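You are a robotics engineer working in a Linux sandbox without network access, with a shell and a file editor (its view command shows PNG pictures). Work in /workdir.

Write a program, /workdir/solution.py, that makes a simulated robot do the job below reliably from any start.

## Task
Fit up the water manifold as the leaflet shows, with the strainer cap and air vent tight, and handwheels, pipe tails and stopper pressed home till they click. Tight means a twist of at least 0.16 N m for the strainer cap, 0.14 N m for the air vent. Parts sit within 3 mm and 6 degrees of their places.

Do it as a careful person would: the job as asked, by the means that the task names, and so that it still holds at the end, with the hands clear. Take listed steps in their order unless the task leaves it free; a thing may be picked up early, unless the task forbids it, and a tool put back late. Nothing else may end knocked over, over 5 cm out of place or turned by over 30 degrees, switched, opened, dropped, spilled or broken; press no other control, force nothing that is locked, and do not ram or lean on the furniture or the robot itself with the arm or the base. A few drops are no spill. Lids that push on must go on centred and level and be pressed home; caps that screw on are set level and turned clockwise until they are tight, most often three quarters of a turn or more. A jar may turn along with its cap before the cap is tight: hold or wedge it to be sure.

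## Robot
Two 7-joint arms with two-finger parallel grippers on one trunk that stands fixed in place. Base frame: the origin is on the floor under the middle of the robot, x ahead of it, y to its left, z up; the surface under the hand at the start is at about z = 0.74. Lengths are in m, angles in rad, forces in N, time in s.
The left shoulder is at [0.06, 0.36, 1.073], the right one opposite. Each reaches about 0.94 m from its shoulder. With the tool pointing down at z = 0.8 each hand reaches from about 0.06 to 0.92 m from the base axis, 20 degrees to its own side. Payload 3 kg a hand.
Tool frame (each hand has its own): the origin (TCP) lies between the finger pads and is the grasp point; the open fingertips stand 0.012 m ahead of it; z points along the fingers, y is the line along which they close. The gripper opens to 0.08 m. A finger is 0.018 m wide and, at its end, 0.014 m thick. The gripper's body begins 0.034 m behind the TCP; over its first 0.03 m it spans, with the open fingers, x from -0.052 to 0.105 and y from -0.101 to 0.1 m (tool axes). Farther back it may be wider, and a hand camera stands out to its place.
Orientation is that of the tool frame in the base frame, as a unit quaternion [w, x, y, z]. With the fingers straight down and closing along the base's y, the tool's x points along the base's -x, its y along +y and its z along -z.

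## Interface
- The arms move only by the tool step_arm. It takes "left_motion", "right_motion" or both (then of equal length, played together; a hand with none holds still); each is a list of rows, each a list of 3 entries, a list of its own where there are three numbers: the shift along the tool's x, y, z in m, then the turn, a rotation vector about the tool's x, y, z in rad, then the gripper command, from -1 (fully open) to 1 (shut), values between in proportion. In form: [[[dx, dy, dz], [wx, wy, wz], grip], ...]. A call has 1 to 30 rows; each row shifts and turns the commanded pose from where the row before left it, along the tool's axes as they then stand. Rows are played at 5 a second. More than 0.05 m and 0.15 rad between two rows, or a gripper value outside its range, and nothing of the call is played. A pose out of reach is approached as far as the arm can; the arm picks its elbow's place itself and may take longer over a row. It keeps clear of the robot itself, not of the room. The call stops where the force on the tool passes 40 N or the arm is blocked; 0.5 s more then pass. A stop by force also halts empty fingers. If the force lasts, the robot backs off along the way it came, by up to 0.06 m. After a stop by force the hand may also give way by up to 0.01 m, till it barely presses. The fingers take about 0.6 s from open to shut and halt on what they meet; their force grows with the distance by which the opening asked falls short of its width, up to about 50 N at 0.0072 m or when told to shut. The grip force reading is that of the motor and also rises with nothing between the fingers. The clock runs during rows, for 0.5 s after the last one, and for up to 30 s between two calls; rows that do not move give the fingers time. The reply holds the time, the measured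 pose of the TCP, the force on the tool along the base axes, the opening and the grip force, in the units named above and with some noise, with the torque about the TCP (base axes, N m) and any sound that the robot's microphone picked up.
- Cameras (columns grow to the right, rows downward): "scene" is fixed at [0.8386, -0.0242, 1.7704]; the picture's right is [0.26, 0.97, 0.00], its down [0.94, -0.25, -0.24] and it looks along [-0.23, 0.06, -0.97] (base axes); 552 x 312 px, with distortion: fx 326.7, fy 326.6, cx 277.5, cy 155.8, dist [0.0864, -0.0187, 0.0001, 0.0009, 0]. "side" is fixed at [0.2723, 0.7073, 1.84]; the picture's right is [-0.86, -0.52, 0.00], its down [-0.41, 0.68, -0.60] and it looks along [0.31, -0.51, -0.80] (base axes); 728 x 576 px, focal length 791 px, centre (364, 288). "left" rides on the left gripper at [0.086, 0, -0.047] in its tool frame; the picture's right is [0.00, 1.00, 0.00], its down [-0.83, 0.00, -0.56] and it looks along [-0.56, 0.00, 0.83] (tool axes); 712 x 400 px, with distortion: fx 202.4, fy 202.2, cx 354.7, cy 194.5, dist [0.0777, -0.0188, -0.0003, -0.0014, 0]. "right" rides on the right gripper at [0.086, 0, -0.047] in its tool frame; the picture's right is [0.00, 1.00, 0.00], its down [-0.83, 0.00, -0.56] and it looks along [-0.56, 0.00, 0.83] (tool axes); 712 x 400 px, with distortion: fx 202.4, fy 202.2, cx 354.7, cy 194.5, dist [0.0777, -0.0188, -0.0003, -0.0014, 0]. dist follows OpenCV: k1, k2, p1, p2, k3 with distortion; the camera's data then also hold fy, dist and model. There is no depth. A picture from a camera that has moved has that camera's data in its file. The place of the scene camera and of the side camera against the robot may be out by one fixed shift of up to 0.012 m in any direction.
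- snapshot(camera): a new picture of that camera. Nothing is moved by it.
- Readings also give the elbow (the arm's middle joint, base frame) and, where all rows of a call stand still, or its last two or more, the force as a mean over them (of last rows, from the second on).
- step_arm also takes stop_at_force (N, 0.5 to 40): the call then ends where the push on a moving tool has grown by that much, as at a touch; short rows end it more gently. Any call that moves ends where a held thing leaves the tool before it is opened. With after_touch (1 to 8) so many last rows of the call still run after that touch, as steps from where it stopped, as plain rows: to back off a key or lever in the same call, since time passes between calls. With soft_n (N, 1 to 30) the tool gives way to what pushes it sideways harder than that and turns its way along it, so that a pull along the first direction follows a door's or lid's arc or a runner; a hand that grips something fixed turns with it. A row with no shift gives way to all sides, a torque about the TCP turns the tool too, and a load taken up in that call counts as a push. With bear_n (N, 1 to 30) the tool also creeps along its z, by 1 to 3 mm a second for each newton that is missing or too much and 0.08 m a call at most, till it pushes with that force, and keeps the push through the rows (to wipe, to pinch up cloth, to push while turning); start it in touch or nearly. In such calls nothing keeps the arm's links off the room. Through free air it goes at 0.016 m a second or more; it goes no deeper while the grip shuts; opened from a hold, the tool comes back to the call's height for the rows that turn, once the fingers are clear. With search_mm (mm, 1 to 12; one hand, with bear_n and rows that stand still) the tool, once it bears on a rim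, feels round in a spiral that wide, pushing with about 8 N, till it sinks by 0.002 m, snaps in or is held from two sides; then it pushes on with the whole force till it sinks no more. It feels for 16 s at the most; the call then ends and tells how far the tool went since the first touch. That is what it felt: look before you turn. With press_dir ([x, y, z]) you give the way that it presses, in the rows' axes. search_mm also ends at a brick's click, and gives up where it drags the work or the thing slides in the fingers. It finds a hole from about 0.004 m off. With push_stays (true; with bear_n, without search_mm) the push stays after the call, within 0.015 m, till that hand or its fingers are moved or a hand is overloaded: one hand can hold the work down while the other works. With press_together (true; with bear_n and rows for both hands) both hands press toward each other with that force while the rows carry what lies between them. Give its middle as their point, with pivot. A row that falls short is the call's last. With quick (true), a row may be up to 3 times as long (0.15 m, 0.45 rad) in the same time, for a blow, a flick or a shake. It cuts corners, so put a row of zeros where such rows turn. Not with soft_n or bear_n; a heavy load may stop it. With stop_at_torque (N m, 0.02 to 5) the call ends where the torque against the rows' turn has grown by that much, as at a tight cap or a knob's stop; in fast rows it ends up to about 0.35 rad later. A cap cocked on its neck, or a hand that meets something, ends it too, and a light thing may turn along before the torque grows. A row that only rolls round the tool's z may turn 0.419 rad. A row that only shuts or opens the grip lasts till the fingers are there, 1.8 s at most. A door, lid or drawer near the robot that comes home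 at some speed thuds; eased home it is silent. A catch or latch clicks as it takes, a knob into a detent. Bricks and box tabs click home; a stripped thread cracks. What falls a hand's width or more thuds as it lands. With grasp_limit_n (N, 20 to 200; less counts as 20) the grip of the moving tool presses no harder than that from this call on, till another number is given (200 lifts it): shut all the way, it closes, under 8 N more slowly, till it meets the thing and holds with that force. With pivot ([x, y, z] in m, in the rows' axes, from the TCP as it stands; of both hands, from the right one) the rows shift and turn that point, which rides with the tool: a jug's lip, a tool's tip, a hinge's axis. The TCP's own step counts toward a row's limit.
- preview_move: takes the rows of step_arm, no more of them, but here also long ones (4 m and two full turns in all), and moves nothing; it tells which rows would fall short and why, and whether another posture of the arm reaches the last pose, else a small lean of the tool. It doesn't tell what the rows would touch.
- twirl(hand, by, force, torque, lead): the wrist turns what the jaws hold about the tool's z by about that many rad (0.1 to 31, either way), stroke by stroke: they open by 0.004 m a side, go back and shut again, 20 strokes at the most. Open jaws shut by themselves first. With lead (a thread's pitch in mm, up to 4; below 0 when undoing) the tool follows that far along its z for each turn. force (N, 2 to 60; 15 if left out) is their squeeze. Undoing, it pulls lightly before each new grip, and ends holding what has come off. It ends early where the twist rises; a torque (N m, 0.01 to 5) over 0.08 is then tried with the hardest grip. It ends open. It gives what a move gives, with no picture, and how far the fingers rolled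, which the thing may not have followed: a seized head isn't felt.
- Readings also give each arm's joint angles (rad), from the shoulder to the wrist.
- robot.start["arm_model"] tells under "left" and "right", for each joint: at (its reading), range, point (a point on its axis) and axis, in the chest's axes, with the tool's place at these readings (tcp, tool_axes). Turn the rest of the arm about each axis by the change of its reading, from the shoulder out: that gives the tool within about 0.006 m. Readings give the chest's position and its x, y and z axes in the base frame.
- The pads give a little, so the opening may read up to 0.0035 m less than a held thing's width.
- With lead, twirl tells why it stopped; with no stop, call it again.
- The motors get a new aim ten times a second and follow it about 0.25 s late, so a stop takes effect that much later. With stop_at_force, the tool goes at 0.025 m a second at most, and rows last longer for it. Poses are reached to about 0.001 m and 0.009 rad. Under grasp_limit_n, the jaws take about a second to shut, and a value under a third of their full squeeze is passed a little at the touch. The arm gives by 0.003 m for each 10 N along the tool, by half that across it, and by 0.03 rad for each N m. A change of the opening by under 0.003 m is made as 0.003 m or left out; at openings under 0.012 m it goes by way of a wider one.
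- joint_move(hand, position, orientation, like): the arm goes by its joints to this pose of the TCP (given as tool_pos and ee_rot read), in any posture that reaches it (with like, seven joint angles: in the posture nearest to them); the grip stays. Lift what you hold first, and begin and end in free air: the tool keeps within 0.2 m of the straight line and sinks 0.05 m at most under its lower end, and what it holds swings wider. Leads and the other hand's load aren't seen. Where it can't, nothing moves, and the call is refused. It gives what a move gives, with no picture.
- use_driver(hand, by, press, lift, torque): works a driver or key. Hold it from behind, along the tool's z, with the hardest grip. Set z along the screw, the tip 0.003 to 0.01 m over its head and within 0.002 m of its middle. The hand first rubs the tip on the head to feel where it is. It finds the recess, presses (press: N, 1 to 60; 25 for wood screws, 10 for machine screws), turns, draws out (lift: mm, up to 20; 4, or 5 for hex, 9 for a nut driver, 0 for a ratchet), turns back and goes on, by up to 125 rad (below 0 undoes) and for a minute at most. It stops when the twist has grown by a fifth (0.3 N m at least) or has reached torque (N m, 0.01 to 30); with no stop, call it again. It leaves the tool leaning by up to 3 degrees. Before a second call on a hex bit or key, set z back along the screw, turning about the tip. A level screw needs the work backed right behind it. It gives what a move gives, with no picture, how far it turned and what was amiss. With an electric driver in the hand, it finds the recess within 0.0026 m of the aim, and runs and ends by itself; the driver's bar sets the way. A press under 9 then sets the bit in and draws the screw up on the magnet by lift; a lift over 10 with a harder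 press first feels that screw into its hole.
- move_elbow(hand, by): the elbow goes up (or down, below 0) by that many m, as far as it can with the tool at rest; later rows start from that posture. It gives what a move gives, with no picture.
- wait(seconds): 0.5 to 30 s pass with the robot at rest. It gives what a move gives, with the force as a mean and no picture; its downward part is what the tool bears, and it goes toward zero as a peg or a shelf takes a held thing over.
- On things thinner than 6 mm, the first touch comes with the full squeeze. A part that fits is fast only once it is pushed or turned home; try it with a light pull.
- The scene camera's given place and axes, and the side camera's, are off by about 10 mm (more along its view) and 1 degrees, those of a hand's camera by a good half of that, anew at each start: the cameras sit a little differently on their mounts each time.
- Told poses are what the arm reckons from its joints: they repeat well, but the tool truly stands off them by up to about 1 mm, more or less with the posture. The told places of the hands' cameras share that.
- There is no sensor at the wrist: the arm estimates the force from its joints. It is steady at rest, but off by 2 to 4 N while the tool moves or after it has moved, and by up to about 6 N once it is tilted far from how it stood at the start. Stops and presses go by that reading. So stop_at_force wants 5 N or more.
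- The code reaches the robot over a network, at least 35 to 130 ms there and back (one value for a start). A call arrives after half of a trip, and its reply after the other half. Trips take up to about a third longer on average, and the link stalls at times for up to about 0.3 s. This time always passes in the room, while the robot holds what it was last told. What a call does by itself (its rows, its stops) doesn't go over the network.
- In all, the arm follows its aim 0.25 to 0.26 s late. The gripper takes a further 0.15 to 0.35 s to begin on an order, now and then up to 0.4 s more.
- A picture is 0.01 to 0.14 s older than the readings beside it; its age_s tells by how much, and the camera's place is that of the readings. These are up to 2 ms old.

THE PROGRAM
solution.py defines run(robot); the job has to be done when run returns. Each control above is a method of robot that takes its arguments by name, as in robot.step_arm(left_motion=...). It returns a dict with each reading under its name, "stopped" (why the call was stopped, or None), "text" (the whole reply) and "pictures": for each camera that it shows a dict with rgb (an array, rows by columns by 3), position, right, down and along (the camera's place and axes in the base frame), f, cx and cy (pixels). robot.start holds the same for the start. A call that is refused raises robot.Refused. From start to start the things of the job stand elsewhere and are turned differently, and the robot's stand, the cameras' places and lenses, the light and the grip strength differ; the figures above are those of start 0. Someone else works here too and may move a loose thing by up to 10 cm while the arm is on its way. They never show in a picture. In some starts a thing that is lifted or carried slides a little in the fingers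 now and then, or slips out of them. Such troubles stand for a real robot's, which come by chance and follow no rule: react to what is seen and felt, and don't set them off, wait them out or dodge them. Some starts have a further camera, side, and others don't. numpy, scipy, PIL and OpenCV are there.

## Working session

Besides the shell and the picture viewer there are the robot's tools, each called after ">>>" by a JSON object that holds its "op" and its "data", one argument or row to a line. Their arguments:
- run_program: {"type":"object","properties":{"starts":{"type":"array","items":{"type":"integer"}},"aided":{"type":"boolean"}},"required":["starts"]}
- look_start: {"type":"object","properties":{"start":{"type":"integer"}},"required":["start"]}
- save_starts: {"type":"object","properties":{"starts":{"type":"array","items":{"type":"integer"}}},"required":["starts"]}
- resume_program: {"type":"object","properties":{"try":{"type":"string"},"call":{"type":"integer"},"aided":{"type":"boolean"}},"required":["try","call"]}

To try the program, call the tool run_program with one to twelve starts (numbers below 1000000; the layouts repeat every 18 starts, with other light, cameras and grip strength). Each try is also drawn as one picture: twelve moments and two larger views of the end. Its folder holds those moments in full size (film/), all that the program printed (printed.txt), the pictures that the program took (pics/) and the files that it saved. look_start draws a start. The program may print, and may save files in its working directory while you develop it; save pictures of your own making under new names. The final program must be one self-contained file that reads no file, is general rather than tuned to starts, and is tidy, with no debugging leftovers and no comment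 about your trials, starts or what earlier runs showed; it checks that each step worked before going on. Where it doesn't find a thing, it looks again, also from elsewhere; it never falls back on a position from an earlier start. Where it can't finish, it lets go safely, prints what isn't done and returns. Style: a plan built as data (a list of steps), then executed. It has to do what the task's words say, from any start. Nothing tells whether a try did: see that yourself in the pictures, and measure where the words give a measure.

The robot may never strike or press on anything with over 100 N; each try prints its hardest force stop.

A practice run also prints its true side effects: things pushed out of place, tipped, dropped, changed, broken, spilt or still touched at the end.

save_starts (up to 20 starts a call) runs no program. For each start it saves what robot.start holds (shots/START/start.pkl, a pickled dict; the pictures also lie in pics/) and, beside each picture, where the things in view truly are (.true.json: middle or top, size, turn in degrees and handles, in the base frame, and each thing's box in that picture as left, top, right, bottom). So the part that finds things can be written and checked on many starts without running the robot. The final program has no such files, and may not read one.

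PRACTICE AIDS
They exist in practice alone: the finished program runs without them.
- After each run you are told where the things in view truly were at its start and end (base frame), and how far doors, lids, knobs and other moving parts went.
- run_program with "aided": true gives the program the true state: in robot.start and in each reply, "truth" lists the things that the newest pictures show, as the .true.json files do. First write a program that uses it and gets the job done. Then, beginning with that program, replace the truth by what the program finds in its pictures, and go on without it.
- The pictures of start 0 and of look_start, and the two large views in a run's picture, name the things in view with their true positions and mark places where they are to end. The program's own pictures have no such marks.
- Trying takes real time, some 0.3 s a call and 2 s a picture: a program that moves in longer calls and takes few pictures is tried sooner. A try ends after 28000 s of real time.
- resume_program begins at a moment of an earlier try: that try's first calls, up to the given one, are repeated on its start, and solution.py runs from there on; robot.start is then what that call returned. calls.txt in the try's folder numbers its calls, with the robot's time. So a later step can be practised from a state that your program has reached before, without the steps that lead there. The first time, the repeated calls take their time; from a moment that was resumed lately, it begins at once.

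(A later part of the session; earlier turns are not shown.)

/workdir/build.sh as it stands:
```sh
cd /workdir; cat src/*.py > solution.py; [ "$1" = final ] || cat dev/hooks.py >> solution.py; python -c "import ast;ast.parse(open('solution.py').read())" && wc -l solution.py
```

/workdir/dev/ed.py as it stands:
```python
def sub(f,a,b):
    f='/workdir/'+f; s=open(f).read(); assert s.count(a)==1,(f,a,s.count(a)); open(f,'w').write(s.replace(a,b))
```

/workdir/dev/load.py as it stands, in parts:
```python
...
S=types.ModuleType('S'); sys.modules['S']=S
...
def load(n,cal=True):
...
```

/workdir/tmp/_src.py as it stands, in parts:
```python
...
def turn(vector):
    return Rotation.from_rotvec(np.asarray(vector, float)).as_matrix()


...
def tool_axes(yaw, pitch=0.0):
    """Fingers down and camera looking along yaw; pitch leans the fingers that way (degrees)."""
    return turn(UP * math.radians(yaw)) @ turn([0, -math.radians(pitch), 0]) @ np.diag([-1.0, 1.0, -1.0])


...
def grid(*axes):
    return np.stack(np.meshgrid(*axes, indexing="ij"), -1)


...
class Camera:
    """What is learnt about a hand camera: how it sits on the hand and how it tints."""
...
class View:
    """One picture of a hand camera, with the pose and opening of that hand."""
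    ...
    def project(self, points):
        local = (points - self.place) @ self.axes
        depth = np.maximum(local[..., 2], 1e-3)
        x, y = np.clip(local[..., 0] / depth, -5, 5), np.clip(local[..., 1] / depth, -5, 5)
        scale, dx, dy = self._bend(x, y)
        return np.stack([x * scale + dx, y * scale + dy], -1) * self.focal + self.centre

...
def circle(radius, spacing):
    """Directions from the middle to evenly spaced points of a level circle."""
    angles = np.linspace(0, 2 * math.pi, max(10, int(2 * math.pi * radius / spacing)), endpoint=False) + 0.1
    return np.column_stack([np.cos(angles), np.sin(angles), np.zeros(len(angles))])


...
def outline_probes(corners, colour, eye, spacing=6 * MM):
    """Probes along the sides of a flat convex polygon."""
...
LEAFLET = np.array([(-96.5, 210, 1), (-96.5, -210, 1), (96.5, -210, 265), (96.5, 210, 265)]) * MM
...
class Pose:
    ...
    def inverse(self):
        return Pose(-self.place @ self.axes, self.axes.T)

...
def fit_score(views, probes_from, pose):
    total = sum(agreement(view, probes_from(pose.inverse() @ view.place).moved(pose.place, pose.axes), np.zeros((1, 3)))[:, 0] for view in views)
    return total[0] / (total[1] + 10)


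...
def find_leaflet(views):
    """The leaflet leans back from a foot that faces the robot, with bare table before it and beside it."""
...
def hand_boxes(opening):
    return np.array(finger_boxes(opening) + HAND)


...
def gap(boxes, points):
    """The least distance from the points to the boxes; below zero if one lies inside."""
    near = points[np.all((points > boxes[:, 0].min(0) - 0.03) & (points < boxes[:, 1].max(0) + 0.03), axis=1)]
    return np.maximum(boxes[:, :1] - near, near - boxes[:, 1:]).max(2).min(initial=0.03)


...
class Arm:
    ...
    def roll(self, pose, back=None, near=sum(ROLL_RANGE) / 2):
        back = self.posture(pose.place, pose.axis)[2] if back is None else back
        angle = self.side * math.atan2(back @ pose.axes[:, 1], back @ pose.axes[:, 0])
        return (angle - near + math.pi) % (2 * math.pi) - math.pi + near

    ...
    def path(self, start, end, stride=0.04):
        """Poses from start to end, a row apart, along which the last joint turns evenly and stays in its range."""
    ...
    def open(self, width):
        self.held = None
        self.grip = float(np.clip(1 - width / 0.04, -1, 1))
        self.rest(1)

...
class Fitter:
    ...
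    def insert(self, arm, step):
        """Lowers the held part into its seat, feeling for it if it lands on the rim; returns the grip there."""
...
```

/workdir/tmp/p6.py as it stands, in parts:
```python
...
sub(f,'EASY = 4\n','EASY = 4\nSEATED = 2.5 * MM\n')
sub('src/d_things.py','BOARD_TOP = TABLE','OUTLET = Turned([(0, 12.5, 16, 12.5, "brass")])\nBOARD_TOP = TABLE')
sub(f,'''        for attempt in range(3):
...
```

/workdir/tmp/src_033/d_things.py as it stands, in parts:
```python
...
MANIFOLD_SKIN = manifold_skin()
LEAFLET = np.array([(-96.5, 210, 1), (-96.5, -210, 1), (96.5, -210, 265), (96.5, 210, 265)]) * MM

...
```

```bash
cd /workdir; (cd dev; timeout 560 python dry.py 18 19 20 21 22 23 24 25 26 > ../tmp/d1.txt 2>&1 & cd /workdir/dev; sleep 2; timeout 560 python dry.py 27 28 29 30 31 32 33 34 35 > ../tmp/d2.txt 2>&1; wait); cat tmp/d1.txt tmp/d2.txt | grep -v "is fitted up" | cut -c1-260
```

```text
0 |s:L20(5)|sc:LpR|av:L2hpL|bh:L20|gh:L10|yh:L10|bh:L|bpt:R10|gpt:R19|s:R9hpL10|ypt:R20 rows 1376 looks 30 84s moved 0 
1 |s:L|sc:L|av:LhpR|bh:LhpR|gh:L|yh:L10|bh:R10|bpt:R|gpt:R|s:RpR8hpR|ypt:R1 rows 1450 looks 33 111s moved 0 
2 |s:L|sc:L|av:L1hpR|bh:R|gh:L|yh:L|bh:L|bpt:R|gpt:R|s:R10pR8hpL|ypt:R1 rows 1244 looks 31 106s moved 0 
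3 |s:L|sc:L|av:LhpR|bh:L10|gh:L10|yh:L20|bh:L10|bpt:R|gpt:R|ypt:R|s:RpRhpR rows 1345 looks 31 112s moved 0 
4 |s:R|sc:R|av:R19(4)hpL|bh:R10|gh:L10|yh:L|bh:L|bpt:R6|gpt:R1|ypt:R|s:R10(5)pR2hpL rows 1303 looks 31 118s moved 0 
9 |s:L|sc:L|av:L10pLhpR|bh:L|gh:L|yh:L10|bh:L10|bpt:R|gpt:L10|ypt:R|s:R10(5)pR1hpL rows 1389 looks 34 110s moved 0 
10 |s:L|sc:L|av:LpLhpR|bh:R|gh:L|yh:L10|bh:L20|bpt:R|gpt:R|s:RpR8hpL|ypt:R rows 1374 looks 34 109s moved 0 
11 |s:L|sc:L|av:L40(6)pL1hpR|bh:R10|gh:L10|yh:L20|bh:L20|bpt:R1|gpt:R|s:R1hpR|ypt:R rows 1257 looks 31 91s moved 0 
12 |s:LpR|sc:LpR|av:LhpR|bh:L20pLhpR|gh:L10|yh:L10|bh:L|bpt:R|gpt:R|s:R9hpL|ypt:R rows 1693 looks 36 123s moved 0 
```

```bash
cd /workdir/dev; (timeout 570 python dry.py 23 24 25 26 > ../tmp/d1.txt 2>&1 & sleep 2; timeout 570 python dry.py 31 32 33 34 35 > ../tmp/d2.txt 2>&1; wait); cat ../tmp/d1.txt ../tmp/d2.txt | grep -v "is fitted up" | cut -c1-260
```

```text
5 |s:R10|sc:R|av:L4hpL|bh:L20|gh:R|yh:R10|bh:L|bpt:R4|gpt:R1|s:R1hpL|ypt:R rows 1301 looks 28 99s moved 0 
6 |s:L|sc:L|av:L8hpR|bh:LhpR|gh:L|yh:L10|bh:L10|bpt:R|gpt:R1|s:R19(4)hpL|ypt:R1 rows 1371 looks 30 98s moved 0 
7 |s:L|sc:L|av:L8hpR|bh:R|gh:L|yh:L10|bh:L20|bpt:R|gpt:R|ypt:R1|s:RpR8hpR rows 1347 looks 33 116s moved 20 {(('air vent', 'draw_near'), 'hand'): -2.4}
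8 |s:L|sc:R|av:LpLhpR|bh:L|gh:L10|yh:L20|bh:R|bpt:R5|gpt:R|s:R20pR8hpR|ypt:R rows 1477 looks 34 107s moved 0 
13 |s:L|sc:L|av:L1hpR|bh:R10|gh:L|yh:L|bh:L10|bpt:R|gpt:R1|ypt:R1|s:R10pR8hpL rows 1223 looks 31 124s moved 0 
14 |s:L|sc:L|av:LpLhpR|bh:L20|gh:L|bh:L10|yh:L30(5)pLhpR|bpt:R2|gpt:R|s:R12hpR|ypt:R1 rows 1513 looks 35 135s moved 0 
15 |s:L10|sc:LpR|av:L1hpL|bh:L|gh:L|yh:L|bh:L|bpt:R1|gpt:R1|s:R9hpL|ypt:R1 rows 1357 looks 30 119s moved 0 
16 |s:L10|sc:LpR|av:L1hpL|bh:R|gh:L|yh:L20pLhpR|bh:L|bpt:R1|gpt:R11|s:RhpL|ypt:R20 rows 1589 looks 34 115s moved 0 
```

```bash
cd /workdir; bash build.sh
```

```text
2040 solution.py
```

>>> {"op": "run_program", "data": {
  "starts": [125,143,161,179,122,140]
}}

```text
start 125: the program ran to its end; ended at 1114 s after 391 calls; force stops 3, the hardest at 44 N; side effects: none; picture: runs/036_start125/film.png
truly, at the start (base frame, m): water manifold middle [0.693, 0.017, 0.776], turned 172.0 degrees; strainer middle [0.82, 0.415, 0.776], turned -90.0 degrees; strainer cap middle [0.82, 0.345, 0.763], turned -90.0 degrees; air vent middle [0.559, 0.277, 0.754], turned -129.0 degrees; handwheel middle [0.943, 0.292, 0.753], turned 149.0 degrees; pipe tail middle [0.714, -0.384, 0.798], turned -90.0 degrees; handwheel middle [0.824, 0.285, 0.761], turned -58.0 degrees; pipe tail middle [0.634, -0.254, 0.798], turned -90.0 degrees; handwheel middle [0.879, 0.506, 0.753], turned -165.0 degrees; pipe tail middle [0.714, -0.254, 0.798], turned -90.0 degrees; handwheel middle [0.692, 0.316, 0.761], turned 102.0 degrees; blanking stopper middle [0.773, -0.294, 0.759], turned 57.0 degrees; pipe board middle [0.714, -0.314, 0.752], turned -90.0 degrees; leaflet middle [0.988, -0.001, 0.873], turned -89.0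 degrees; orange work t-shirt middle [0.712, -0.569, 0.784], its own corners (two of the hem, then the upper outer ends) [[0.72, -0.662, 0.743], [0.694, -0.558, 0.742], [0.841, -0.649, 0.752], [0.653, -0.637, 0.741]], the middle of its top edge [0.744, -0.458, 0.745], 12% lying open; valve parts board middle [0.755, 0.35, 0.744], turned -90.0 degrees
truly, at the end (base frame, m): water manifold middle [0.67, 0.006, 0.776], turned 176.0 degrees; strainer middle [0.787, -0.037, 0.792], turned -158.0 degrees; strainer cap middle [0.787, -0.037, 0.812], turned -98.0 degrees; air vent middle [0.543, -0.019, 0.822], turned 4.0 degrees; handwheel middle [0.735, -0.034, 0.816], turned 47.0 degrees; pipe tail middle [0.74, 0.036, 0.834], turned -88.0 degrees; handwheel middle [0.687, -0.03, 0.816], turned -59.0 degrees; pipe tail middle [0.692, 0.04, 0.834], turned -105.0 degrees; handwheel middle [0.639, -0.026, 0.816], turned -6.0 degrees; pipe tail middle [0.645, 0.043, 0.834], turned -91.0 degrees; handwheel middle [0.592, -0.023, 0.816], turned 98.0 degrees; blanking stopper middle [0.597, 0.047, 0.805], turned -12.0 degrees; orange work t-shirt middle [0.712, -0.569, 0.784], its own corners (two of the hem, then the upper outer ends) [[0.72, -0.662, 0.743], [0.694, -0.558, 0.742], [0.841, -0.649, 0.752], [0.653, -0.637, 0.741]], the middle of its top edge [0.744, -0.458, 0.745], 12% lying open; pipe board middle [0.714, -0.314, 0.752], turned -90.0 degrees
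The manifold is fitted up.

start 143: the program ran to its end; ended at 1111 s after 396 calls; force stops 4, the hardest at 44 N; side effects: none; picture: runs/036_start143/film.png
truly, at the start (base frame, m): water manifold middle [0.693, 0.017, 0.776], turned 172.0 degrees; strainer middle [0.82, 0.415, 0.776], turned -90.0 degrees; strainer cap middle [0.82, 0.345, 0.763], turned -90.0 degrees; air vent middle [0.559, 0.277, 0.754], turned -129.0 degrees; handwheel middle [0.943, 0.292, 0.753], turned 149.0 degrees; pipe tail middle [0.714, -0.384, 0.798], turned -90.0 degrees; handwheel middle [0.824, 0.285, 0.761], turned -58.0 degrees; pipe tail middle [0.634, -0.254, 0.798], turned -90.0 degrees; handwheel middle [0.879, 0.506, 0.753], turned -165.0 degrees; pipe tail middle [0.714, -0.254, 0.798], turned -90.0 degrees; handwheel middle [0.692, 0.316, 0.761], turned 102.0 degrees; blanking stopper middle [0.773, -0.294, 0.759], turned 57.0 degrees; pipe board middle [0.714, -0.314, 0.752], turned -90.0 degrees; valve parts board middle [0.755, 0.35, 0.744], turned -90.0 degrees; leaflet middle [0.988, -0.001, 0.873], turned -89.0 degrees
truly, at the end (base frame, m): water manifold middle [0.672, 0.009, 0.776], turned 175.0 degrees; strainer middle [0.789, -0.036, 0.792], turned -163.0 degrees; strainer cap middle [0.789, -0.036, 0.812], turned 166.0 degrees; air vent middle [0.545, -0.015, 0.822], turned 36.0 degrees; handwheel middle [0.737, -0.032, 0.816], turned 68.0 degrees; pipe tail middle [0.743, 0.038, 0.834], turned -90.0 degrees; handwheel middle [0.689, -0.028, 0.816], turned -60.0 degrees; pipe tail middle [0.695, 0.042, 0.834], turned -102.0 degrees; handwheel middle [0.641, -0.024, 0.816], turned -6.0 degrees; pipe tail middle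 [0.647, 0.046, 0.834], turned -90.0 degrees; handwheel middle [0.593, -0.02, 0.816], turned -70.0 degrees; blanking stopper middle [0.599, 0.05, 0.805], turned -134.0 degrees; orange work t-shirt middle [0.712, -0.569, 0.784], its own corners (two of the hem, then the upper outer ends) [[0.72, -0.662, 0.743], [0.694, -0.558, 0.742], [0.841, -0.649, 0.752], [0.653, -0.637, 0.741]], the middle of its top edge [0.744, -0.458, 0.745], 12% lying open; pipe board middle [0.715, -0.314, 0.752], turned -90.0 degrees
The manifold is fitted up.

start 161: the program ran to its end; ended at 1115 s after 402 calls; force stops 4, the hardest at 44 N; side effects: none; picture: runs/036_start161/film.png
truly, at the start (base frame, m): water manifold middle [0.693, 0.018, 0.776], turned 172.0 degrees; strainer middle [0.82, 0.415, 0.776], turned -90.0 degrees; strainer cap middle [0.82, 0.345, 0.763], turned -90.0 degrees; air vent middle [0.559, 0.277, 0.754], turned -129.0 degrees; handwheel middle [0.943, 0.292, 0.753], turned 149.0 degrees; pipe tail middle [0.714, -0.383, 0.798], turned -90.0 degrees; handwheel middle [0.824, 0.285, 0.761], turned -58.0 degrees; pipe tail middle [0.634, -0.254, 0.798], turned -90.0 degrees; handwheel middle [0.878, 0.507, 0.753], turned -165.0 degrees; pipe tail middle [0.714, -0.253, 0.798], turned -90.0 degrees; handwheel middle [0.692, 0.316, 0.761], turned 102.0 degrees; blanking stopper middle [0.774, -0.294, 0.759], turned 57.0 degrees; pipe board middle [0.714, -0.313, 0.752], turned -90.0 degrees; valve parts board middle [0.755, 0.35, 0.744], turned -90.0 degrees
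truly, at the end (base frame, m): water manifold middle [0.674, 0.01, 0.776], turned 175.0 degrees; strainer middle [0.789, -0.035, 0.792], turned -160.0 degrees; strainer cap middle [0.79, -0.036, 0.812], turned -123.0 degrees; air vent middle [0.546, -0.013, 0.822], turned 38.0 degrees; handwheel middle [0.738, -0.031, 0.816], turned 57.0 degrees; pipe tail middle [0.745, 0.039, 0.834], turned -89.0 degrees; handwheel middle [0.69, -0.026, 0.816], turned -59.0 degrees; pipe tail middle [0.697, 0.043, 0.834], turned -103.0 degrees; handwheel middle [0.643, -0.022, 0.816], turned -6.0 degrees; pipe tail middle [0.649, 0.048, 0.834], turned -91.0 degrees; handwheel middle [0.595, -0.017, 0.816], turned -69.0 degrees; blanking stopper middle [0.601, 0.052, 0.805], turned 35.0 degrees; orange work t-shirt middle [0.712, -0.568, 0.784], its own corners (two of the hem, then the upper outer ends) [[0.72, -0.662, 0.743], [0.694, -0.558, 0.742], [0.841, -0.649, 0.752], [0.653, -0.637, 0.741]], the middle of its top edge [0.744, -0.458, 0.745], 12% lying open; pipe board middle [0.714, -0.313, 0.752], turned -90.0 degrees
The manifold is fitted up.

start 179: the program ran to its end; ended at 1545 s after 560 calls; force stops 5, the hardest at 43 N; side effects: none; picture: runs/036_start179/film.png
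truly, at the start (base frame, m): water manifold middle [0.693, 0.017, 0.776], turned 172.0 degrees; strainer middle [0.82, 0.415, 0.776], turned -90.0 degrees; strainer cap middle [0.82, 0.345, 0.763], turned -90.0 degrees; air vent middle [0.559, 0.277, 0.754], turned -129.0 degrees; handwheel middle [0.943, 0.292, 0.753], turned 149.0 degrees; pipe tail middle [0.714, -0.384, 0.798], turned -90.0 degrees; handwheel middle [0.824, 0.285, 0.761], turned -58.0 degrees; pipe tail middle [0.634, -0.254, 0.798], turned -90.0 degrees; handwheel middle [0.879, 0.506, 0.753], turned -165.0 degrees; pipe tail middle [0.714, -0.254, 0.798], turned -90.0 degrees; handwheel middle [0.692, 0.316, 0.761], turned 102.0 degrees; blanking stopper middle [0.773, -0.294, 0.759], turned 57.0 degrees; pipe board middle [0.714, -0.314, 0.752], turned -90.0 degrees; valve parts board middle [0.755, 0.35, 0.744], turned -90.0 degrees
truly, at the end (base frame, m): water manifold middle [0.673, 0.009, 0.776], turned 175.0 degrees; strainer middle [0.789, -0.036, 0.792], turned -159.0 degrees; strainer cap middle [0.789, -0.037, 0.812], turned 7.0 degrees; air vent middle [0.545, -0.015, 0.822], turned -93.0 degrees; handwheel middle [0.738, -0.032, 0.816], turned 15.0 degrees; pipe tail middle [0.744, 0.038, 0.834], turned -168.0 degrees; handwheel middle [0.69, -0.028, 0.816], turned 85.0 degrees; pipe tail middle [0.696, 0.042, 0.834], turned -103.0 degrees; handwheel middle [0.642, -0.024, 0.816], turned 21.0 degrees; pipe tail middle [0.648, 0.046, 0.834], turned -92.0 degrees; handwheel middle [0.594, -0.019, 0.816], turned -119.0 degrees; blanking stopper middle [0.601, 0.051, 0.805], turned -57.0 degrees; orange work t-shirt middle [0.712, -0.569, 0.784], its own corners (two of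 the hem, then the upper outer ends) [[0.72, -0.662, 0.743], [0.694, -0.558, 0.742], [0.841, -0.649, 0.752], [0.653, -0.637, 0.741]], the middle of its top edge [0.744, -0.458, 0.745], 12% lying open; pipe board middle [0.714, -0.314, 0.752], turned -90.0 degrees
Setback: the air vent is no longer between the fingers; trying again.
Setback: the blue handwheel is no longer between the fingers; trying again.
Setback: the blue handwheel is no longer between the fingers; trying again.
The manifold is fitted up.

start 122: the program ran to its end; ended at 1079 s after 401 calls; force stops 2, the hardest at 42 N; side effects: none; picture: runs/036_start122/film.png
truly, at the start (base frame, m): water manifold middle [0.628, -0.146, 0.776], turned -7.0 degrees; strainer middle [0.66, 0.216, 0.776], turned 170.0 degrees; strainer cap middle [0.709, 0.161, 0.763], turned -93.0 degrees; air vent middle [0.72, 0.352, 0.754], turned -44.0 degrees; handwheel middle [0.814, 0.035, 0.753], turned -26.0 degrees; pipe tail middle [0.664, -0.515, 0.798], turned -94.0 degrees; handwheel middle [0.66, 0.269, 0.761], turned 11.0 degrees; pipe tail middle [0.594, -0.379, 0.798], turned -94.0 degrees; handwheel middle [0.888, 0.123, 0.753], turned 171.0 degrees; pipe tail middle [0.674, -0.385, 0.798], turned -94.0 degrees; handwheel middle [0.765, 0.198, 0.761], turned 18.0 degrees; blanking stopper middle [0.714, -0.389, 0.759], turned -62.0 degrees; valve parts board middle [0.705, 0.2, 0.744], turned -90.0 degrees; pipe board middle [0.67, -0.445, 0.752], turned -94.0 degrees
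truly, at the end (base frame, m): water manifold middle [0.628, -0.145, 0.776], turned -7.0 degrees; strainer middle [0.514, -0.095, 0.792], turned 168.0 degrees; strainer cap middle [0.513, -0.096, 0.812], turned 155.0 degrees; air vent middle [0.756, -0.126, 0.822], turned 95.0 degrees; handwheel middle [0.565, -0.102, 0.816], turned 172.0 degrees; pipe tail middle [0.556, -0.172, 0.834], turned -97.0 degrees; handwheel middle [0.612, -0.108, 0.816], turned 7.0 degrees; pipe tail middle [0.604, -0.178, 0.834], turned -96.0 degrees; handwheel middle [0.66, -0.114, 0.816], turned 111.0 degrees; pipe tail middle [0.651, -0.184, 0.834], turned -95.0 degrees; handwheel middle [0.707, -0.12, 0.816], turned -54.0 degrees; blanking stopper middle [0.699, -0.19, 0.805], turned -112.0 degrees; pipe board middle [0.67, -0.445, 0.752], turned -94.0 degrees; orange work t-shirt middle [0.662, -0.718, 0.784], its own corners (two of the hem, then the upper outer ends) [[0.67, -0.812, 0.743], [0.644, -0.708, 0.742], [0.791, -0.799, 0.752], [0.603, -0.787, 0.741]], the middle of its top edge [0.694, -0.608, 0.745], 12% lying open
Setback: the fingers shut at 0 mm on the green handwheel; trying again.
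The manifold is fitted up.

start 140: the program ran to its end; ended at 1396 s after 503 calls; force stops 1, the hardest at 40 N; side effects: none; picture: runs/036_start140/film.png
truly, at the start (base frame, m): water manifold middle [0.628, -0.146, 0.776], turned -7.0 degrees; strainer middle [0.66, 0.216, 0.776], turned 170.0 degrees; strainer cap middle [0.709, 0.161, 0.763], turned -93.0 degrees; air vent middle [0.72, 0.352, 0.754], turned -44.0 degrees; handwheel middle [0.814, 0.035, 0.753], turned -26.0 degrees; pipe tail middle [0.664, -0.515, 0.798], turned -94.0 degrees; handwheel middle [0.66, 0.269, 0.761], turned 11.0 degrees; pipe tail middle [0.594, -0.379, 0.798], turned -94.0 degrees; handwheel middle [0.888, 0.123, 0.753], turned 171.0 degrees; pipe tail middle [0.674, -0.385, 0.798], turned -94.0 degrees; handwheel middle [0.765, 0.198, 0.761], turned 18.0 degrees; blanking stopper middle [0.714, -0.389, 0.759], turned -62.0 degrees; valve parts board middle [0.705, 0.2, 0.744], turned -90.0 degrees; pipe board middle [0.67, -0.445, 0.752], turned -94.0 degrees
truly, at the end (base frame, m): water manifold middle [0.628, -0.145, 0.776], turned -7.0 degrees; strainer middle [0.514, -0.096, 0.792], turned 169.0 degrees; strainer cap middle [0.513, -0.096, 0.812], turned 151.0 degrees; air vent middle [0.757, -0.126, 0.822], turned 111.0 degrees; handwheel middle [0.565, -0.102, 0.816], turned 172.0 degrees; pipe tail middle [0.556, -0.172, 0.834], turned -88.0 degrees; handwheel middle [0.613, -0.108, 0.816], turned 12.0 degrees; pipe tail middle [0.604, -0.178, 0.834], turned -86.0 degrees; handwheel middle [0.66, -0.114, 0.816], turned -50.0 degrees; pipe tail middle [0.652, -0.184, 0.834], turned -96.0 degrees; handwheel middle [0.708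, -0.12, 0.816], turned -54.0 degrees; blanking stopper middle [0.699, -0.19, 0.805], turned -113.0 degrees; pipe board middle [0.67, -0.445, 0.752], turned -94.0 degrees; orange work t-shirt middle [0.662, -0.718, 0.784], its own corners (two of the hem, then the upper outer ends) [[0.67, -0.812, 0.743], [0.644, -0.708, 0.742], [0.791, -0.799, 0.752], [0.603, -0.787, 0.741]], the middle of its top edge [0.694, -0.608, 0.745], 12% lying open
Setback: the fingers shut at 0 mm on the green handwheel; trying again.
Setback: the fingers met something on the way down to the yellow handwheel; trying again.
Setback: the fingers met something on the way down to the yellow handwheel; trying again.
The manifold is fitted up.
```

```bash
cd /workdir; for s in 125 143 161 179; do grep -E -A1 "take left blue handwheel \[9" runs/036_start$s/log.txt | cut -c1-140; done; for s in 122 140; do echo == $s; grep -E -B6 "^Setback" runs/036_start$s/log.txt | sed -e 's/step_arm //; s/ \+/ /g' | cut -c1-200; grep -E "survey ->" runs/036_start$s/log.txt | grep -o -E "(green|yellow) handwheel \[[^]]*\]" | tr '\n' ' '; done; echo; grep -E "take .*yellow handwheel" -A1 runs/036_start1{22,40}/log.txt | cut -c1-190
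```

```text
[224|688]  take left blue handwheel [941.9 292.4 768.3] yaw 178 tilt 38.0 cost 7.7 w 32/48
[227|707]     . step_arm left {'stop_at_force': 9} [941.  291.2 767.6] F [-1.9, -1.5, -0.6] o 0.0481 []
[238|717]  take left blue handwheel [940.7 290.7 768.3] yaw 178 tilt 38.0 cost 7.7 w 32/48
[241|731]     . step_arm left {'stop_at_force': 9} [942.  291.8 768.4] F [1.4, -0.1, 1.5] o 0.0476 []
[237|722]  take left blue handwheel [941.7 292.6 765.9] yaw 176 tilt 38.0 cost 7.4 w 32/48
[240|734]     . step_arm left {'stop_at_force': 9} [942.7 291.9 765. ] F [0.9, 0.2, 4.0] o 0.0477 []
[301|893]  take left blue handwheel [941.3 290.7 768.3] yaw 178 tilt 38.0 cost 7.7 w 32/48
[304|912]     . step_arm left {'stop_at_force': 9} [940.9 291.2 768.3] F [2.2, 0.4, 2.7] o 0.0475 []
== 122
[158|499] measure_manifold -> w31 0.64 [ 627.18 -146.2 ] yaw -7.25 off [-0.85 -0.52 0.54]
[158|499] see_in_seat -> w31 rise -0.2 
[158|499] fit ==================== green handwheel
[161|506] confirm -> w32 True [659.54 268.48 747.92] z[0. 0. 1.] 
[161|506] take left green handwheel [659.5 268.5 770.9] yaw -160 tilt 0.0 cost 1.2 w 32/48
[164|516] . left {'stop_at_force': 9} [660.8 269.3 769.7] F [-1.6, -1.6, 1.9] o 0.0478 []
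Setback: the fingers shut at 0 mm on the green handwheel; trying again.
green handwheel [659.0, 269.0, 762.0] yellow handwheel [888.0, 123.0, 754.0] green handwheel [648.0, 198.0, 761.0] yellow handwheel [887.0, 123.0, 754.0] == 140
[160|516] measure_manifold -> w32 0.73 [ 628.07 -147.23] yaw -7.17 off [-0.35 -1.01 0.59]
[160|516] see_in_seat -> w32 rise 0.4 
[160|516] fit ==================== green handwheel
[163|523] confirm -> w33 True [660.19 267.66 747.97] z[0. 0. 1.] 
[163|523] take left green handwheel [660.2 267.7 771. ] yaw -160 tilt 0.0 cost 1.2 w 32/48
[166|532] . left {'stop_at_force': 9} [661.1 268.8 770.4] F [-1.7, 0.2, 0.4] o 0.0479 []
Setback: the fingers shut at 0 mm on the green handwheel; trying again.
--
[244|711] measure_manifold -> w53 0.79 [ 628.14 -147.08] yaw -6.98 off [ 0.07 -0.84 0.62]
[244|711] see_in_seat -> w53 rise -0.1 
[244|711] fit ==================== yellow handwheel
[247|731] confirm -> w54 True [888.71 121.38 767.37] z[ 0. 0. -1.] 
[247|731] take left yellow handwheel [888.7 121.4 771.4] yaw -40 tilt 30.0 cost 4.8 w 21/37
[250|747] . left {'stop_at_force': 9} [889.5 122.5 777.6] F [-1.4, -0.4, 0.4] o 0.0372 ['stopped in row 3 (left hand) FORCE']
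Setback: the fingers met something on the way down to the yellow handwheel; trying again.
[252|749] survey 
[286|815] survey -> manifold [ 627.13 -145.48 740. ] z[0. 0. 1.] stopper [713.0, -389.0, 758.0]; yellow handwheel [887.0, 122.0, 753.0]; blue pipe tail [663.0, -515.0, 798.0]; green pipe tail [593.0, 
[286|815] fit ==================== yellow handwheel
[291|857] confirm -> w69 True [889.13 121.12 767.43] z[ 0. 0. -1.] 
[291|857] take left yellow handwheel [889.1 121.1 771.4] yaw -40 tilt 30.0 cost 4.8 w 21/37
[294|881] . left {'stop_at_force': 9} [890.1 121.9 777.3] F [-0.8, 0.4, 2.2] o 0.0374 ['stopped in row 2 (left hand) FORCE']
Setback: the fingers met something on the way down to the yellow handwheel; trying again.
green handwheel [660.0, 268.0, 761.0] yellow handwheel [887.0, 122.0, 753.0] green handwheel [718.0, 228.0, 761.0] yellow handwheel [888.0, 122.0, 753.0] yellow handwheel [887.0, 122.0, 753.0] yellow handwheel [887.0, 121.0, 753.0] 
runs/036_start122/log.txt:[244|713]  take left yellow handwheel [887.6 122.7 771.2] yaw -40 tilt 30.0 cost 4.3 w 21/37
runs/036_start122/log.txt-[247|733]     . step_arm left {'stop_at_force': 9} [888.5 123.7 773.9] F [-0.8, 0.2, 2.8] o 0.0373 []
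--
runs/036_start122/log.txt:[257|750]  take left yellow handwheel [756.6 144.4 776.4] yaw -80 tilt 0.1 cost 0.3 w 21/37
runs/036_start122/log.txt-[260|757]     . step_arm left {'stop_at_force': 9} [757.7 145.1 776.7] F [-0.4, 1.8, 0.5] o 0.0367 []
--
runs/036_start122/log.txt:[281|811]  take right yellow handwheel [647.6  12.3 763. ] yaw -40 tilt 0.0 cost 0.7 w 32/48
runs/036_start122/log.txt-[284|825]     . step_arm right {'stop_at_force': 9} [648.3  12.5 762.7] F [1.2, 1.6, 0.0] o 0.0475 []
--
runs/036_start140/log.txt:[247|731]  take left yellow handwheel [888.7 121.4 771.4] yaw -40 tilt 30.0 cost 4.8 w 21/37
runs/036_start140/log.txt-[250|747]     . step_arm left {'stop_at_force': 9} [889.5 122.5 777.6] F [-1.4, -0.4, 0.4] o 0.0372 ['stopped in row 3 (left hand) FORCE']
--
runs/036_start140/log.txt:[291|857]  take left yellow handwheel [889.1 121.1 771.4] yaw -40 tilt 30.0 cost 4.8 w 21/37
runs/036_start140/log.txt-[294|881]     . step_arm left {'stop_at_force': 9} [890.1 121.9 777.3] F [-0.8, 0.4, 2.2] o 0.0374 ['stopped in row 2 (left hand) FORCE']
--
runs/036_start140/log.txt:[335|992]  take left yellow handwheel [888.8 121.2 771.4] yaw -40 tilt 30.0 cost 4.6 w 21/37
runs/036_start140/log.txt-[338|1015]     . step_arm left {'stop_at_force': 9} [889.6 121.8 774.5] F [-2.2, -0.4, 4.3] o 0.0376 []
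--
runs/036_start140/log.txt:[348|1032]  take left yellow handwheel [756.4 143.5 776.5] yaw -80 tilt 0.0 cost 0.3 w 21/37
runs/036_start140/log.txt-[351|1041]     . step_arm left {'stop_at_force': 9} [756.3 144.  775.8] F [0.2, -1.4, -0.8] o 0.0374 []
--
runs/036_start140/log.txt:[373|1094]  take right yellow handwheel [517.  131.5 762.9] yaw -20 tilt 0.0 cost 0.7 w 32/48
runs/036_start140/log.txt-[376|1105]     . step_arm right {'stop_at_force': 9} [518.3 132.1 762.5] F [-0.7, -1.0, 1.1] o 0.0481 []
```

```bash
cd /workdir; cat > tmp/leaf2.py <<'E'
import sys; sys.path.insert(0,'dev')
from load import *
import math
d='runs/036_start140'
def rec(n): return pickle.load(open(f'{d}/w{n:03d}.pkl','rb'))
def view(n):
    x=rec(n); p=dict(x['pic']); p['rgb']=cv2.imdecode(p.pop('jpg'),1)
    c=S.Camera(); c.__dict__.update(last[x['hand']]); return S.View(p,c,x['opening'])
last={}
for n in range(40,69):
    x=rec(n); last[x['hand']]=x['cam']
sheet=S.grid(np.linspace(0,1,120),np.linspace(0,1,140)).reshape(-1,2)@(S.LEAFLET[[3,1]]-S.LEAFLET[0])+S.LEAFLET[0]
Ls=[]
for name,ns in (('first',range(0,14)),('before',range(35,49)),('after 1st',range(55,69)),('after 2nd',range(70,84))):
    vs=[view(n) for n in ns]; L=S.find_leaflet(vs); Ls.append(L)
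    out=[]
    for z in (0.7714,0.7776):
        t=S.Pose(np.array([0.8895,0.1225,z]),S.tool_axes(-40,30)); B=S.hand_boxes(0.037)
        out.append([round(float(S.gap(B[[k]],t.inverse()@(L@sheet))*1e3),1) for k in range(len(B))])
    print(name,L.place*1e3,round(math.degrees(math.atan2(L.axes[1,0],L.axes[0,0])),1),out)
ims=[]
for n in (54,3):
    v=view(n); im=cv2.resize(v.rgb[...,::-1].copy(),None,fx=1.8,fy=1.8,interpolation=cv2.INTER_CUBIC)
    C=Ls[1]@S.LEAFLET
    for a,b in zip(C,np.roll(C,1,0)):
        P=a+np.linspace(0,1,40)[:,None]*(b-a)
        for u in v.project(P):
            if np.all(np.isfinite(u)) and abs(u).max()<2000: cv2.circle(im,tuple(np.round((u+0.5)*1.8-0.5).astype(int).tolist()),1,(255,0,255),-1)
    ims.append(im)
cv2.imwrite('tmp/leaf140.png',ims[0])
E
python tmp/leaf2.py; awk '$1>=248&&$1<=250 || $1>=292&&$1<=294 || $1>=336&&$1<=338' runs/036_start140/joints.txt; python - <<'E'
import json,glob
seen=0
for f in sorted(glob.glob('/workdir/shots/*/pics/*.true.json')):
    j=json.load(open(f)); j=j if isinstance(j,list) else j.get('things',[])
    for t in j:
        if t['name']=='leaflet' and int(f.split('/')[3])%18 in (14,17) and seen<3: seen+=1; print(f,t)
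E
```

```text
first [ 970.403 -117.328  740.   ] 0.9 [[30.0, 3.6, 30.0, 16.2, 30.0, 23.1, 27.8, 20.3, 30.0, 30.0, 30.0], [29.3, 5.0, 30.0, 17.8, 30.0, 25.7, 30.0, 22.9, 30.0, 30.0, 30.0]]
before [ 970.702 -117.489  740.   ] 0.9 [[30.0, 3.8, 30.0, 16.4, 30.0, 23.4, 28.0, 20.7, 30.0, 30.0, 30.0], [29.1, 5.2, 30.0, 18.2, 30.0, 25.9, 30.0, 23.1, 30.0, 30.0, 30.0]]
after 1st [ 970.843 -118.144  740.   ] 0.9 [[30.0, 4.0, 30.0, 16.7, 30.0, 23.9, 28.3, 21.2, 30.0, 30.0, 30.0], [29.5, 5.6, 30.0, 18.6, 30.0, 26.2, 30.0, 23.3, 30.0, 30.0, 30.0]]
after 2nd [ 971.181 -119.092  740.   ] 0.9 [[30.0, 4.4, 30.0, 17.1, 30.0, 24.6, 28.8, 21.9, 30.0, 30.0, 30.0], [30.0, 6.3, 30.0, 19.4, 30.0, 26.6, 30.0, 23.7, 30.0, 30.0, 30.0]]
248 left 0.005 1.325 0.482 0.892 -0.3 0.536 -0.442 0.56 -0.74 30
249 left 0.005 1.325 0.482 0.894 -0.302 0.536 -0.44 0.56 -0.74 30
250 left 0.019 1.388 0.48 0.838 -0.297 0.511 -0.463 0.53 -0.76 31
292 left 0.183 1.269 0.148 0.895 0.201 0.524 -0.654 0.55 -0.74 30
293 left 0.183 1.269 0.148 0.895 0.201 0.524 -0.654 0.55 -0.74 30
294 left 0.185 1.342 0.157 0.824 0.197 0.52 -0.667 0.54 -0.75 30
336 left 0.311 1.267 -0.086 0.885 0.536 0.553 -0.789 0.54 -0.75 30
337 left 0.307 1.265 -0.08 0.888 0.536 0.553 -0.799 0.53 -0.76 30
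338 left 0.3 1.358 -0.079 0.78 0.522 0.574 -0.771 0.56 -0.74 30
/workdir/shots/107/pics/000_left.true.json {'name': 'leaflet', 'centre': [0.988, -0.001, 0.873], 'size': [0.42, 0.193, 0.265], 'yaw': -89.0, 'tilt': 0, 'foot_top_z': [0.74, 1.005], 'box': [88, 228, 325, 383]}
/workdir/shots/107/pics/000_right.true.json {'name': 'leaflet', 'centre': [0.988, -0.001, 0.873], 'size': [0.42, 0.193, 0.265], 'yaw': -89.0, 'tilt': 0, 'foot_top_z': [0.74, 1.005], 'box': [357, 237, 632, 416]}
/workdir/shots/107/pics/000_scene.true.json {'name': 'leaflet', 'centre': [0.988, -0.001, 0.873], 'size': [0.42, 0.193, 0.265], 'yaw': -89.0, 'tilt': 0, 'foot_top_z': [0.74, 1.005], 'box': [119, 206, 313, 316]}
```

View /workdir/tmp/leaf140.png

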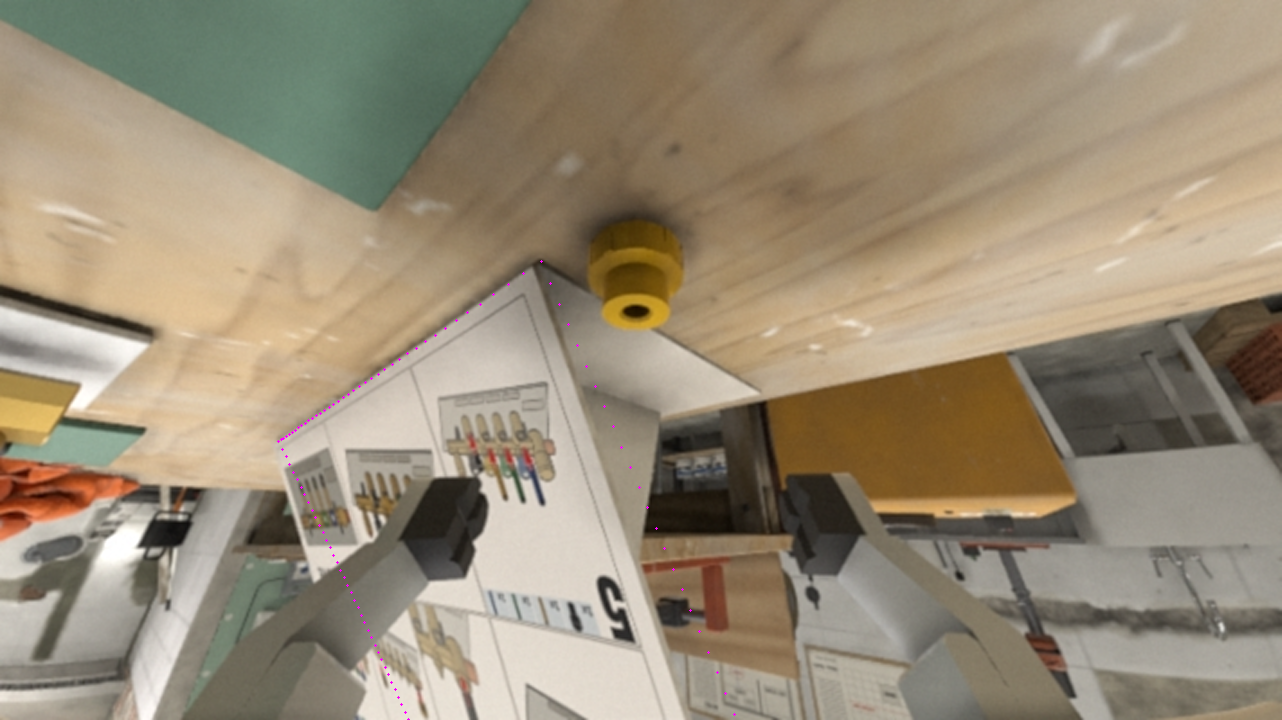

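```bash
cd /workdir; cat > tmp/leaf3.py <<'E'
import sys; sys.path.insert(0,'dev')
from load import *
import math
def views(d,ns):
    rec=lambda n: pickle.load(open(f'{d}/w{n:03d}.pkl','rb'))
    last={}
    for n in range(14,40): x=rec(n); last[x['hand']]=x['cam']
    out=[]
    for n in ns:
        x=rec(n); p=dict(x['pic']); p['rgb']=cv2.imdecode(p.pop('jpg'),1)
        c=S.Camera(); c.__dict__.update(last[x['hand']]); out.append(S.View(p,c,x['opening']))
    return out
def overlay(v,L,shapes,k=1.0):
    im=cv2.resize(v.rgb[...,::-1].copy(),None,fx=k,fy=k,interpolation=cv2.INTER_CUBIC)
    for shape,col in shapes:
        C=L@shape
        for a,b in zip(C,np.roll(C,1,0)):
            P=a+np.linspace(0,1,40)[:,None]*(b-a)
            for u in v.project(P):
                if np.all(np.isfinite(u)) and abs(u).max()<2000: cv2.circle(im,tuple(np.round((u+0.5)*k-0.5).astype(int).tolist()),1,col,-1)
    return im
def shape(top,z=265,foot=-96.5,zf=1): return np.array([(foot,210,zf),(foot,-210,zf),(top,-210,z),(top,210,z)])*1e-3
if __name__=='__main__':
  for d,truth in (('runs/036_start125',(0.988,-0.001,1.0)),('runs/036_start143',(0.988,-0.001,1.0)),('runs/036_start161',(0.988,-0.001,1.0))):
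    vs=views(d,range(14)); L=S.Pose(np.array([*truth[:2],0.74]),S.turn(S.UP*math.radians(truth[2])))
    best=[]
    for foot in (-99,-96.5,-94):
      for zf in (1,4,7):
        for top in range(10,100,6):
            best.append((round(S.fit_score(vs,lambda eye:S.outline_probes(shape(top,265,foot,zf),'white',eye),L),3),foot,zf,top))
    print(d,sorted(best)[::-1][:5],[b[0] for b in best if b[1:]==(-96.5,1,94)])
E
python tmp/leaf3.py; grep -n "def outline_probes" -A16 src/*.py | cut -d- -f3- | cut -c1-170
```

```text
runs/036_start125 [(np.float64(0.833), -94, 4, 52), (np.float64(0.823), -94, 4, 46), (np.float64(0.82), -96.5, 7, 58), (np.float64(0.819), -94, 4, 58), (np.float64(0.813), -96.5, 7, 52)] [np.float64(0.166)]
runs/036_start143 [(np.float64(0.815), -96.5, 4, 52), (np.float64(0.81), -96.5, 4, 58), (np.float64(0.807), -96.5, 4, 46), (np.float64(0.798), -96.5, 4, 64), (np.float64(0.795), -99, 7, 58)] [np.float64(0.509)]
runs/036_start161 [(np.float64(0.801), -96.5, 4, 52), (np.float64(0.8), -96.5, 4, 58), (np.float64(0.798), -96.5, 4, 46), (np.float64(0.791), -96.5, 4, 64), (np.float64(0.791), -96.5, 4, 40)] [np.float64(0.541)]
src/c_shapes.py:43:def outline_probes(corners, colour, eye, spacing=6 * MM):
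    """Probes along the sides of a flat convex polygon."""
    probes = NO_PROBES
    for start, end in zip(corners, np.roll(corners, -1, 0)):
        length = np.linalg.norm(end - start)
        points = start + np.arange(spacing, length - spacing / 2, spacing)[:, None] * unit(end - start)
        probes += edge_probes(points, unit(end - start), (start + end) / 2 - corners.mean(0), colour, eye)
    return probes


class Turned:
    """A solid of revolution about z with its foot at the origin, given in mm.

    bands: (low, its radius, high, its radius, colour); "own" stands for the part's own colour.
    marks: rings on the end faces, as (height, radius, colour inside).
    belts: lines round the side where the colour changes, as (height, radius, colour below, colour above).
    rims: sharp edges, as (height, radius).
```

```bash
cd /workdir; python - <<'E'
import sys; sys.path.insert(0,'dev')
from ed import sub
sub('src/d_things.py','[(-96.5, 210, 1), (-96.5, -210, 1), (96.5, -210, 265), (96.5, 210, 265)]','[(-96.5, 210, 4), (-96.5, -210, 4), (53.5, -210, 264), (53.5, 210, 264)]')
E
cat > tmp/leaf4.py <<'E'
import sys; sys.path.insert(0,'tmp')
from leaf3 import *
sheet=S.grid(np.linspace(0,1,200),np.linspace(0,1,200)).reshape(-1,2)@(S.LEAFLET[[3,1]]-S.LEAFLET[0])+S.LEAFLET[0]
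ang=lambda L: round(math.degrees(math.atan2(L.axes[1,0],L.axes[0,0])),1)
for d in ('036_start125','036_start143','036_start161','036_start179','033_start107','036_start140','036_start122'):
    vs=views('runs/'+d,range(14)); L=S.find_leaflet(vs)
    if int(d[-3:])%18==17: poses=[((0.942,0.292,z),y,p) for z,y,p in ((0.778,180,-40),(0.7738,180,-40),(0.7659,180,-40),(0.768,178,-38),(0.766,176,-38),(0.768,172,-38))]
    else: poses=[((0.8895,0.1225,z),-40,30) for z in (0.7776,0.7739,0.7714)]
    print(d,L.place*1e3,ang(L),[round(float(S.gap(S.hand_boxes(0.048 if len(poses)>3 else 0.037),S.Pose(np.array(q),S.tool_axes(y,p)).inverse()@(L@sheet))*1e3),1) for q,y,p in poses])
    if d=='036_start140': cv2.imwrite('tmp/leaf140.png',overlay(views('runs/'+d,[54])[0],L,[(S.LEAFLET,(255,0,255))],1.6))
E
python tmp/leaf4.py
```

```text
036_start125 [991.034  -1.334 740.   ] 0.6 [-0.7, -2.4, -5.4, -3.5, -2.1, 2.5]
036_start143 [988.66   -1.499 740.   ] 0.6 [-2.3, -4.0, -6.9, -5.0, -3.8, 1.0]
036_start161 [988.115   0.485 740.   ] 0.7 [-3.0, -4.7, -7.7, -5.7, -4.7, 0.0]
036_start179 [989.428  -1.82  740.   ] 0.5 [-1.6, -3.3, -6.2, -4.3, -3.0, 1.7]
033_start107 [989.842  -0.475 740.   ] 1.0 [-2.4, -4.1, -7.0, -5.1, -3.9, 0.9]
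036_start140 [ 967.187 -116.277  740.   ] 0.9 [0.1, -1.0, -1.9]
036_start122 [ 968.444 -116.19   740.   ] 1.1 [0.4, -0.5, -1.5]
```

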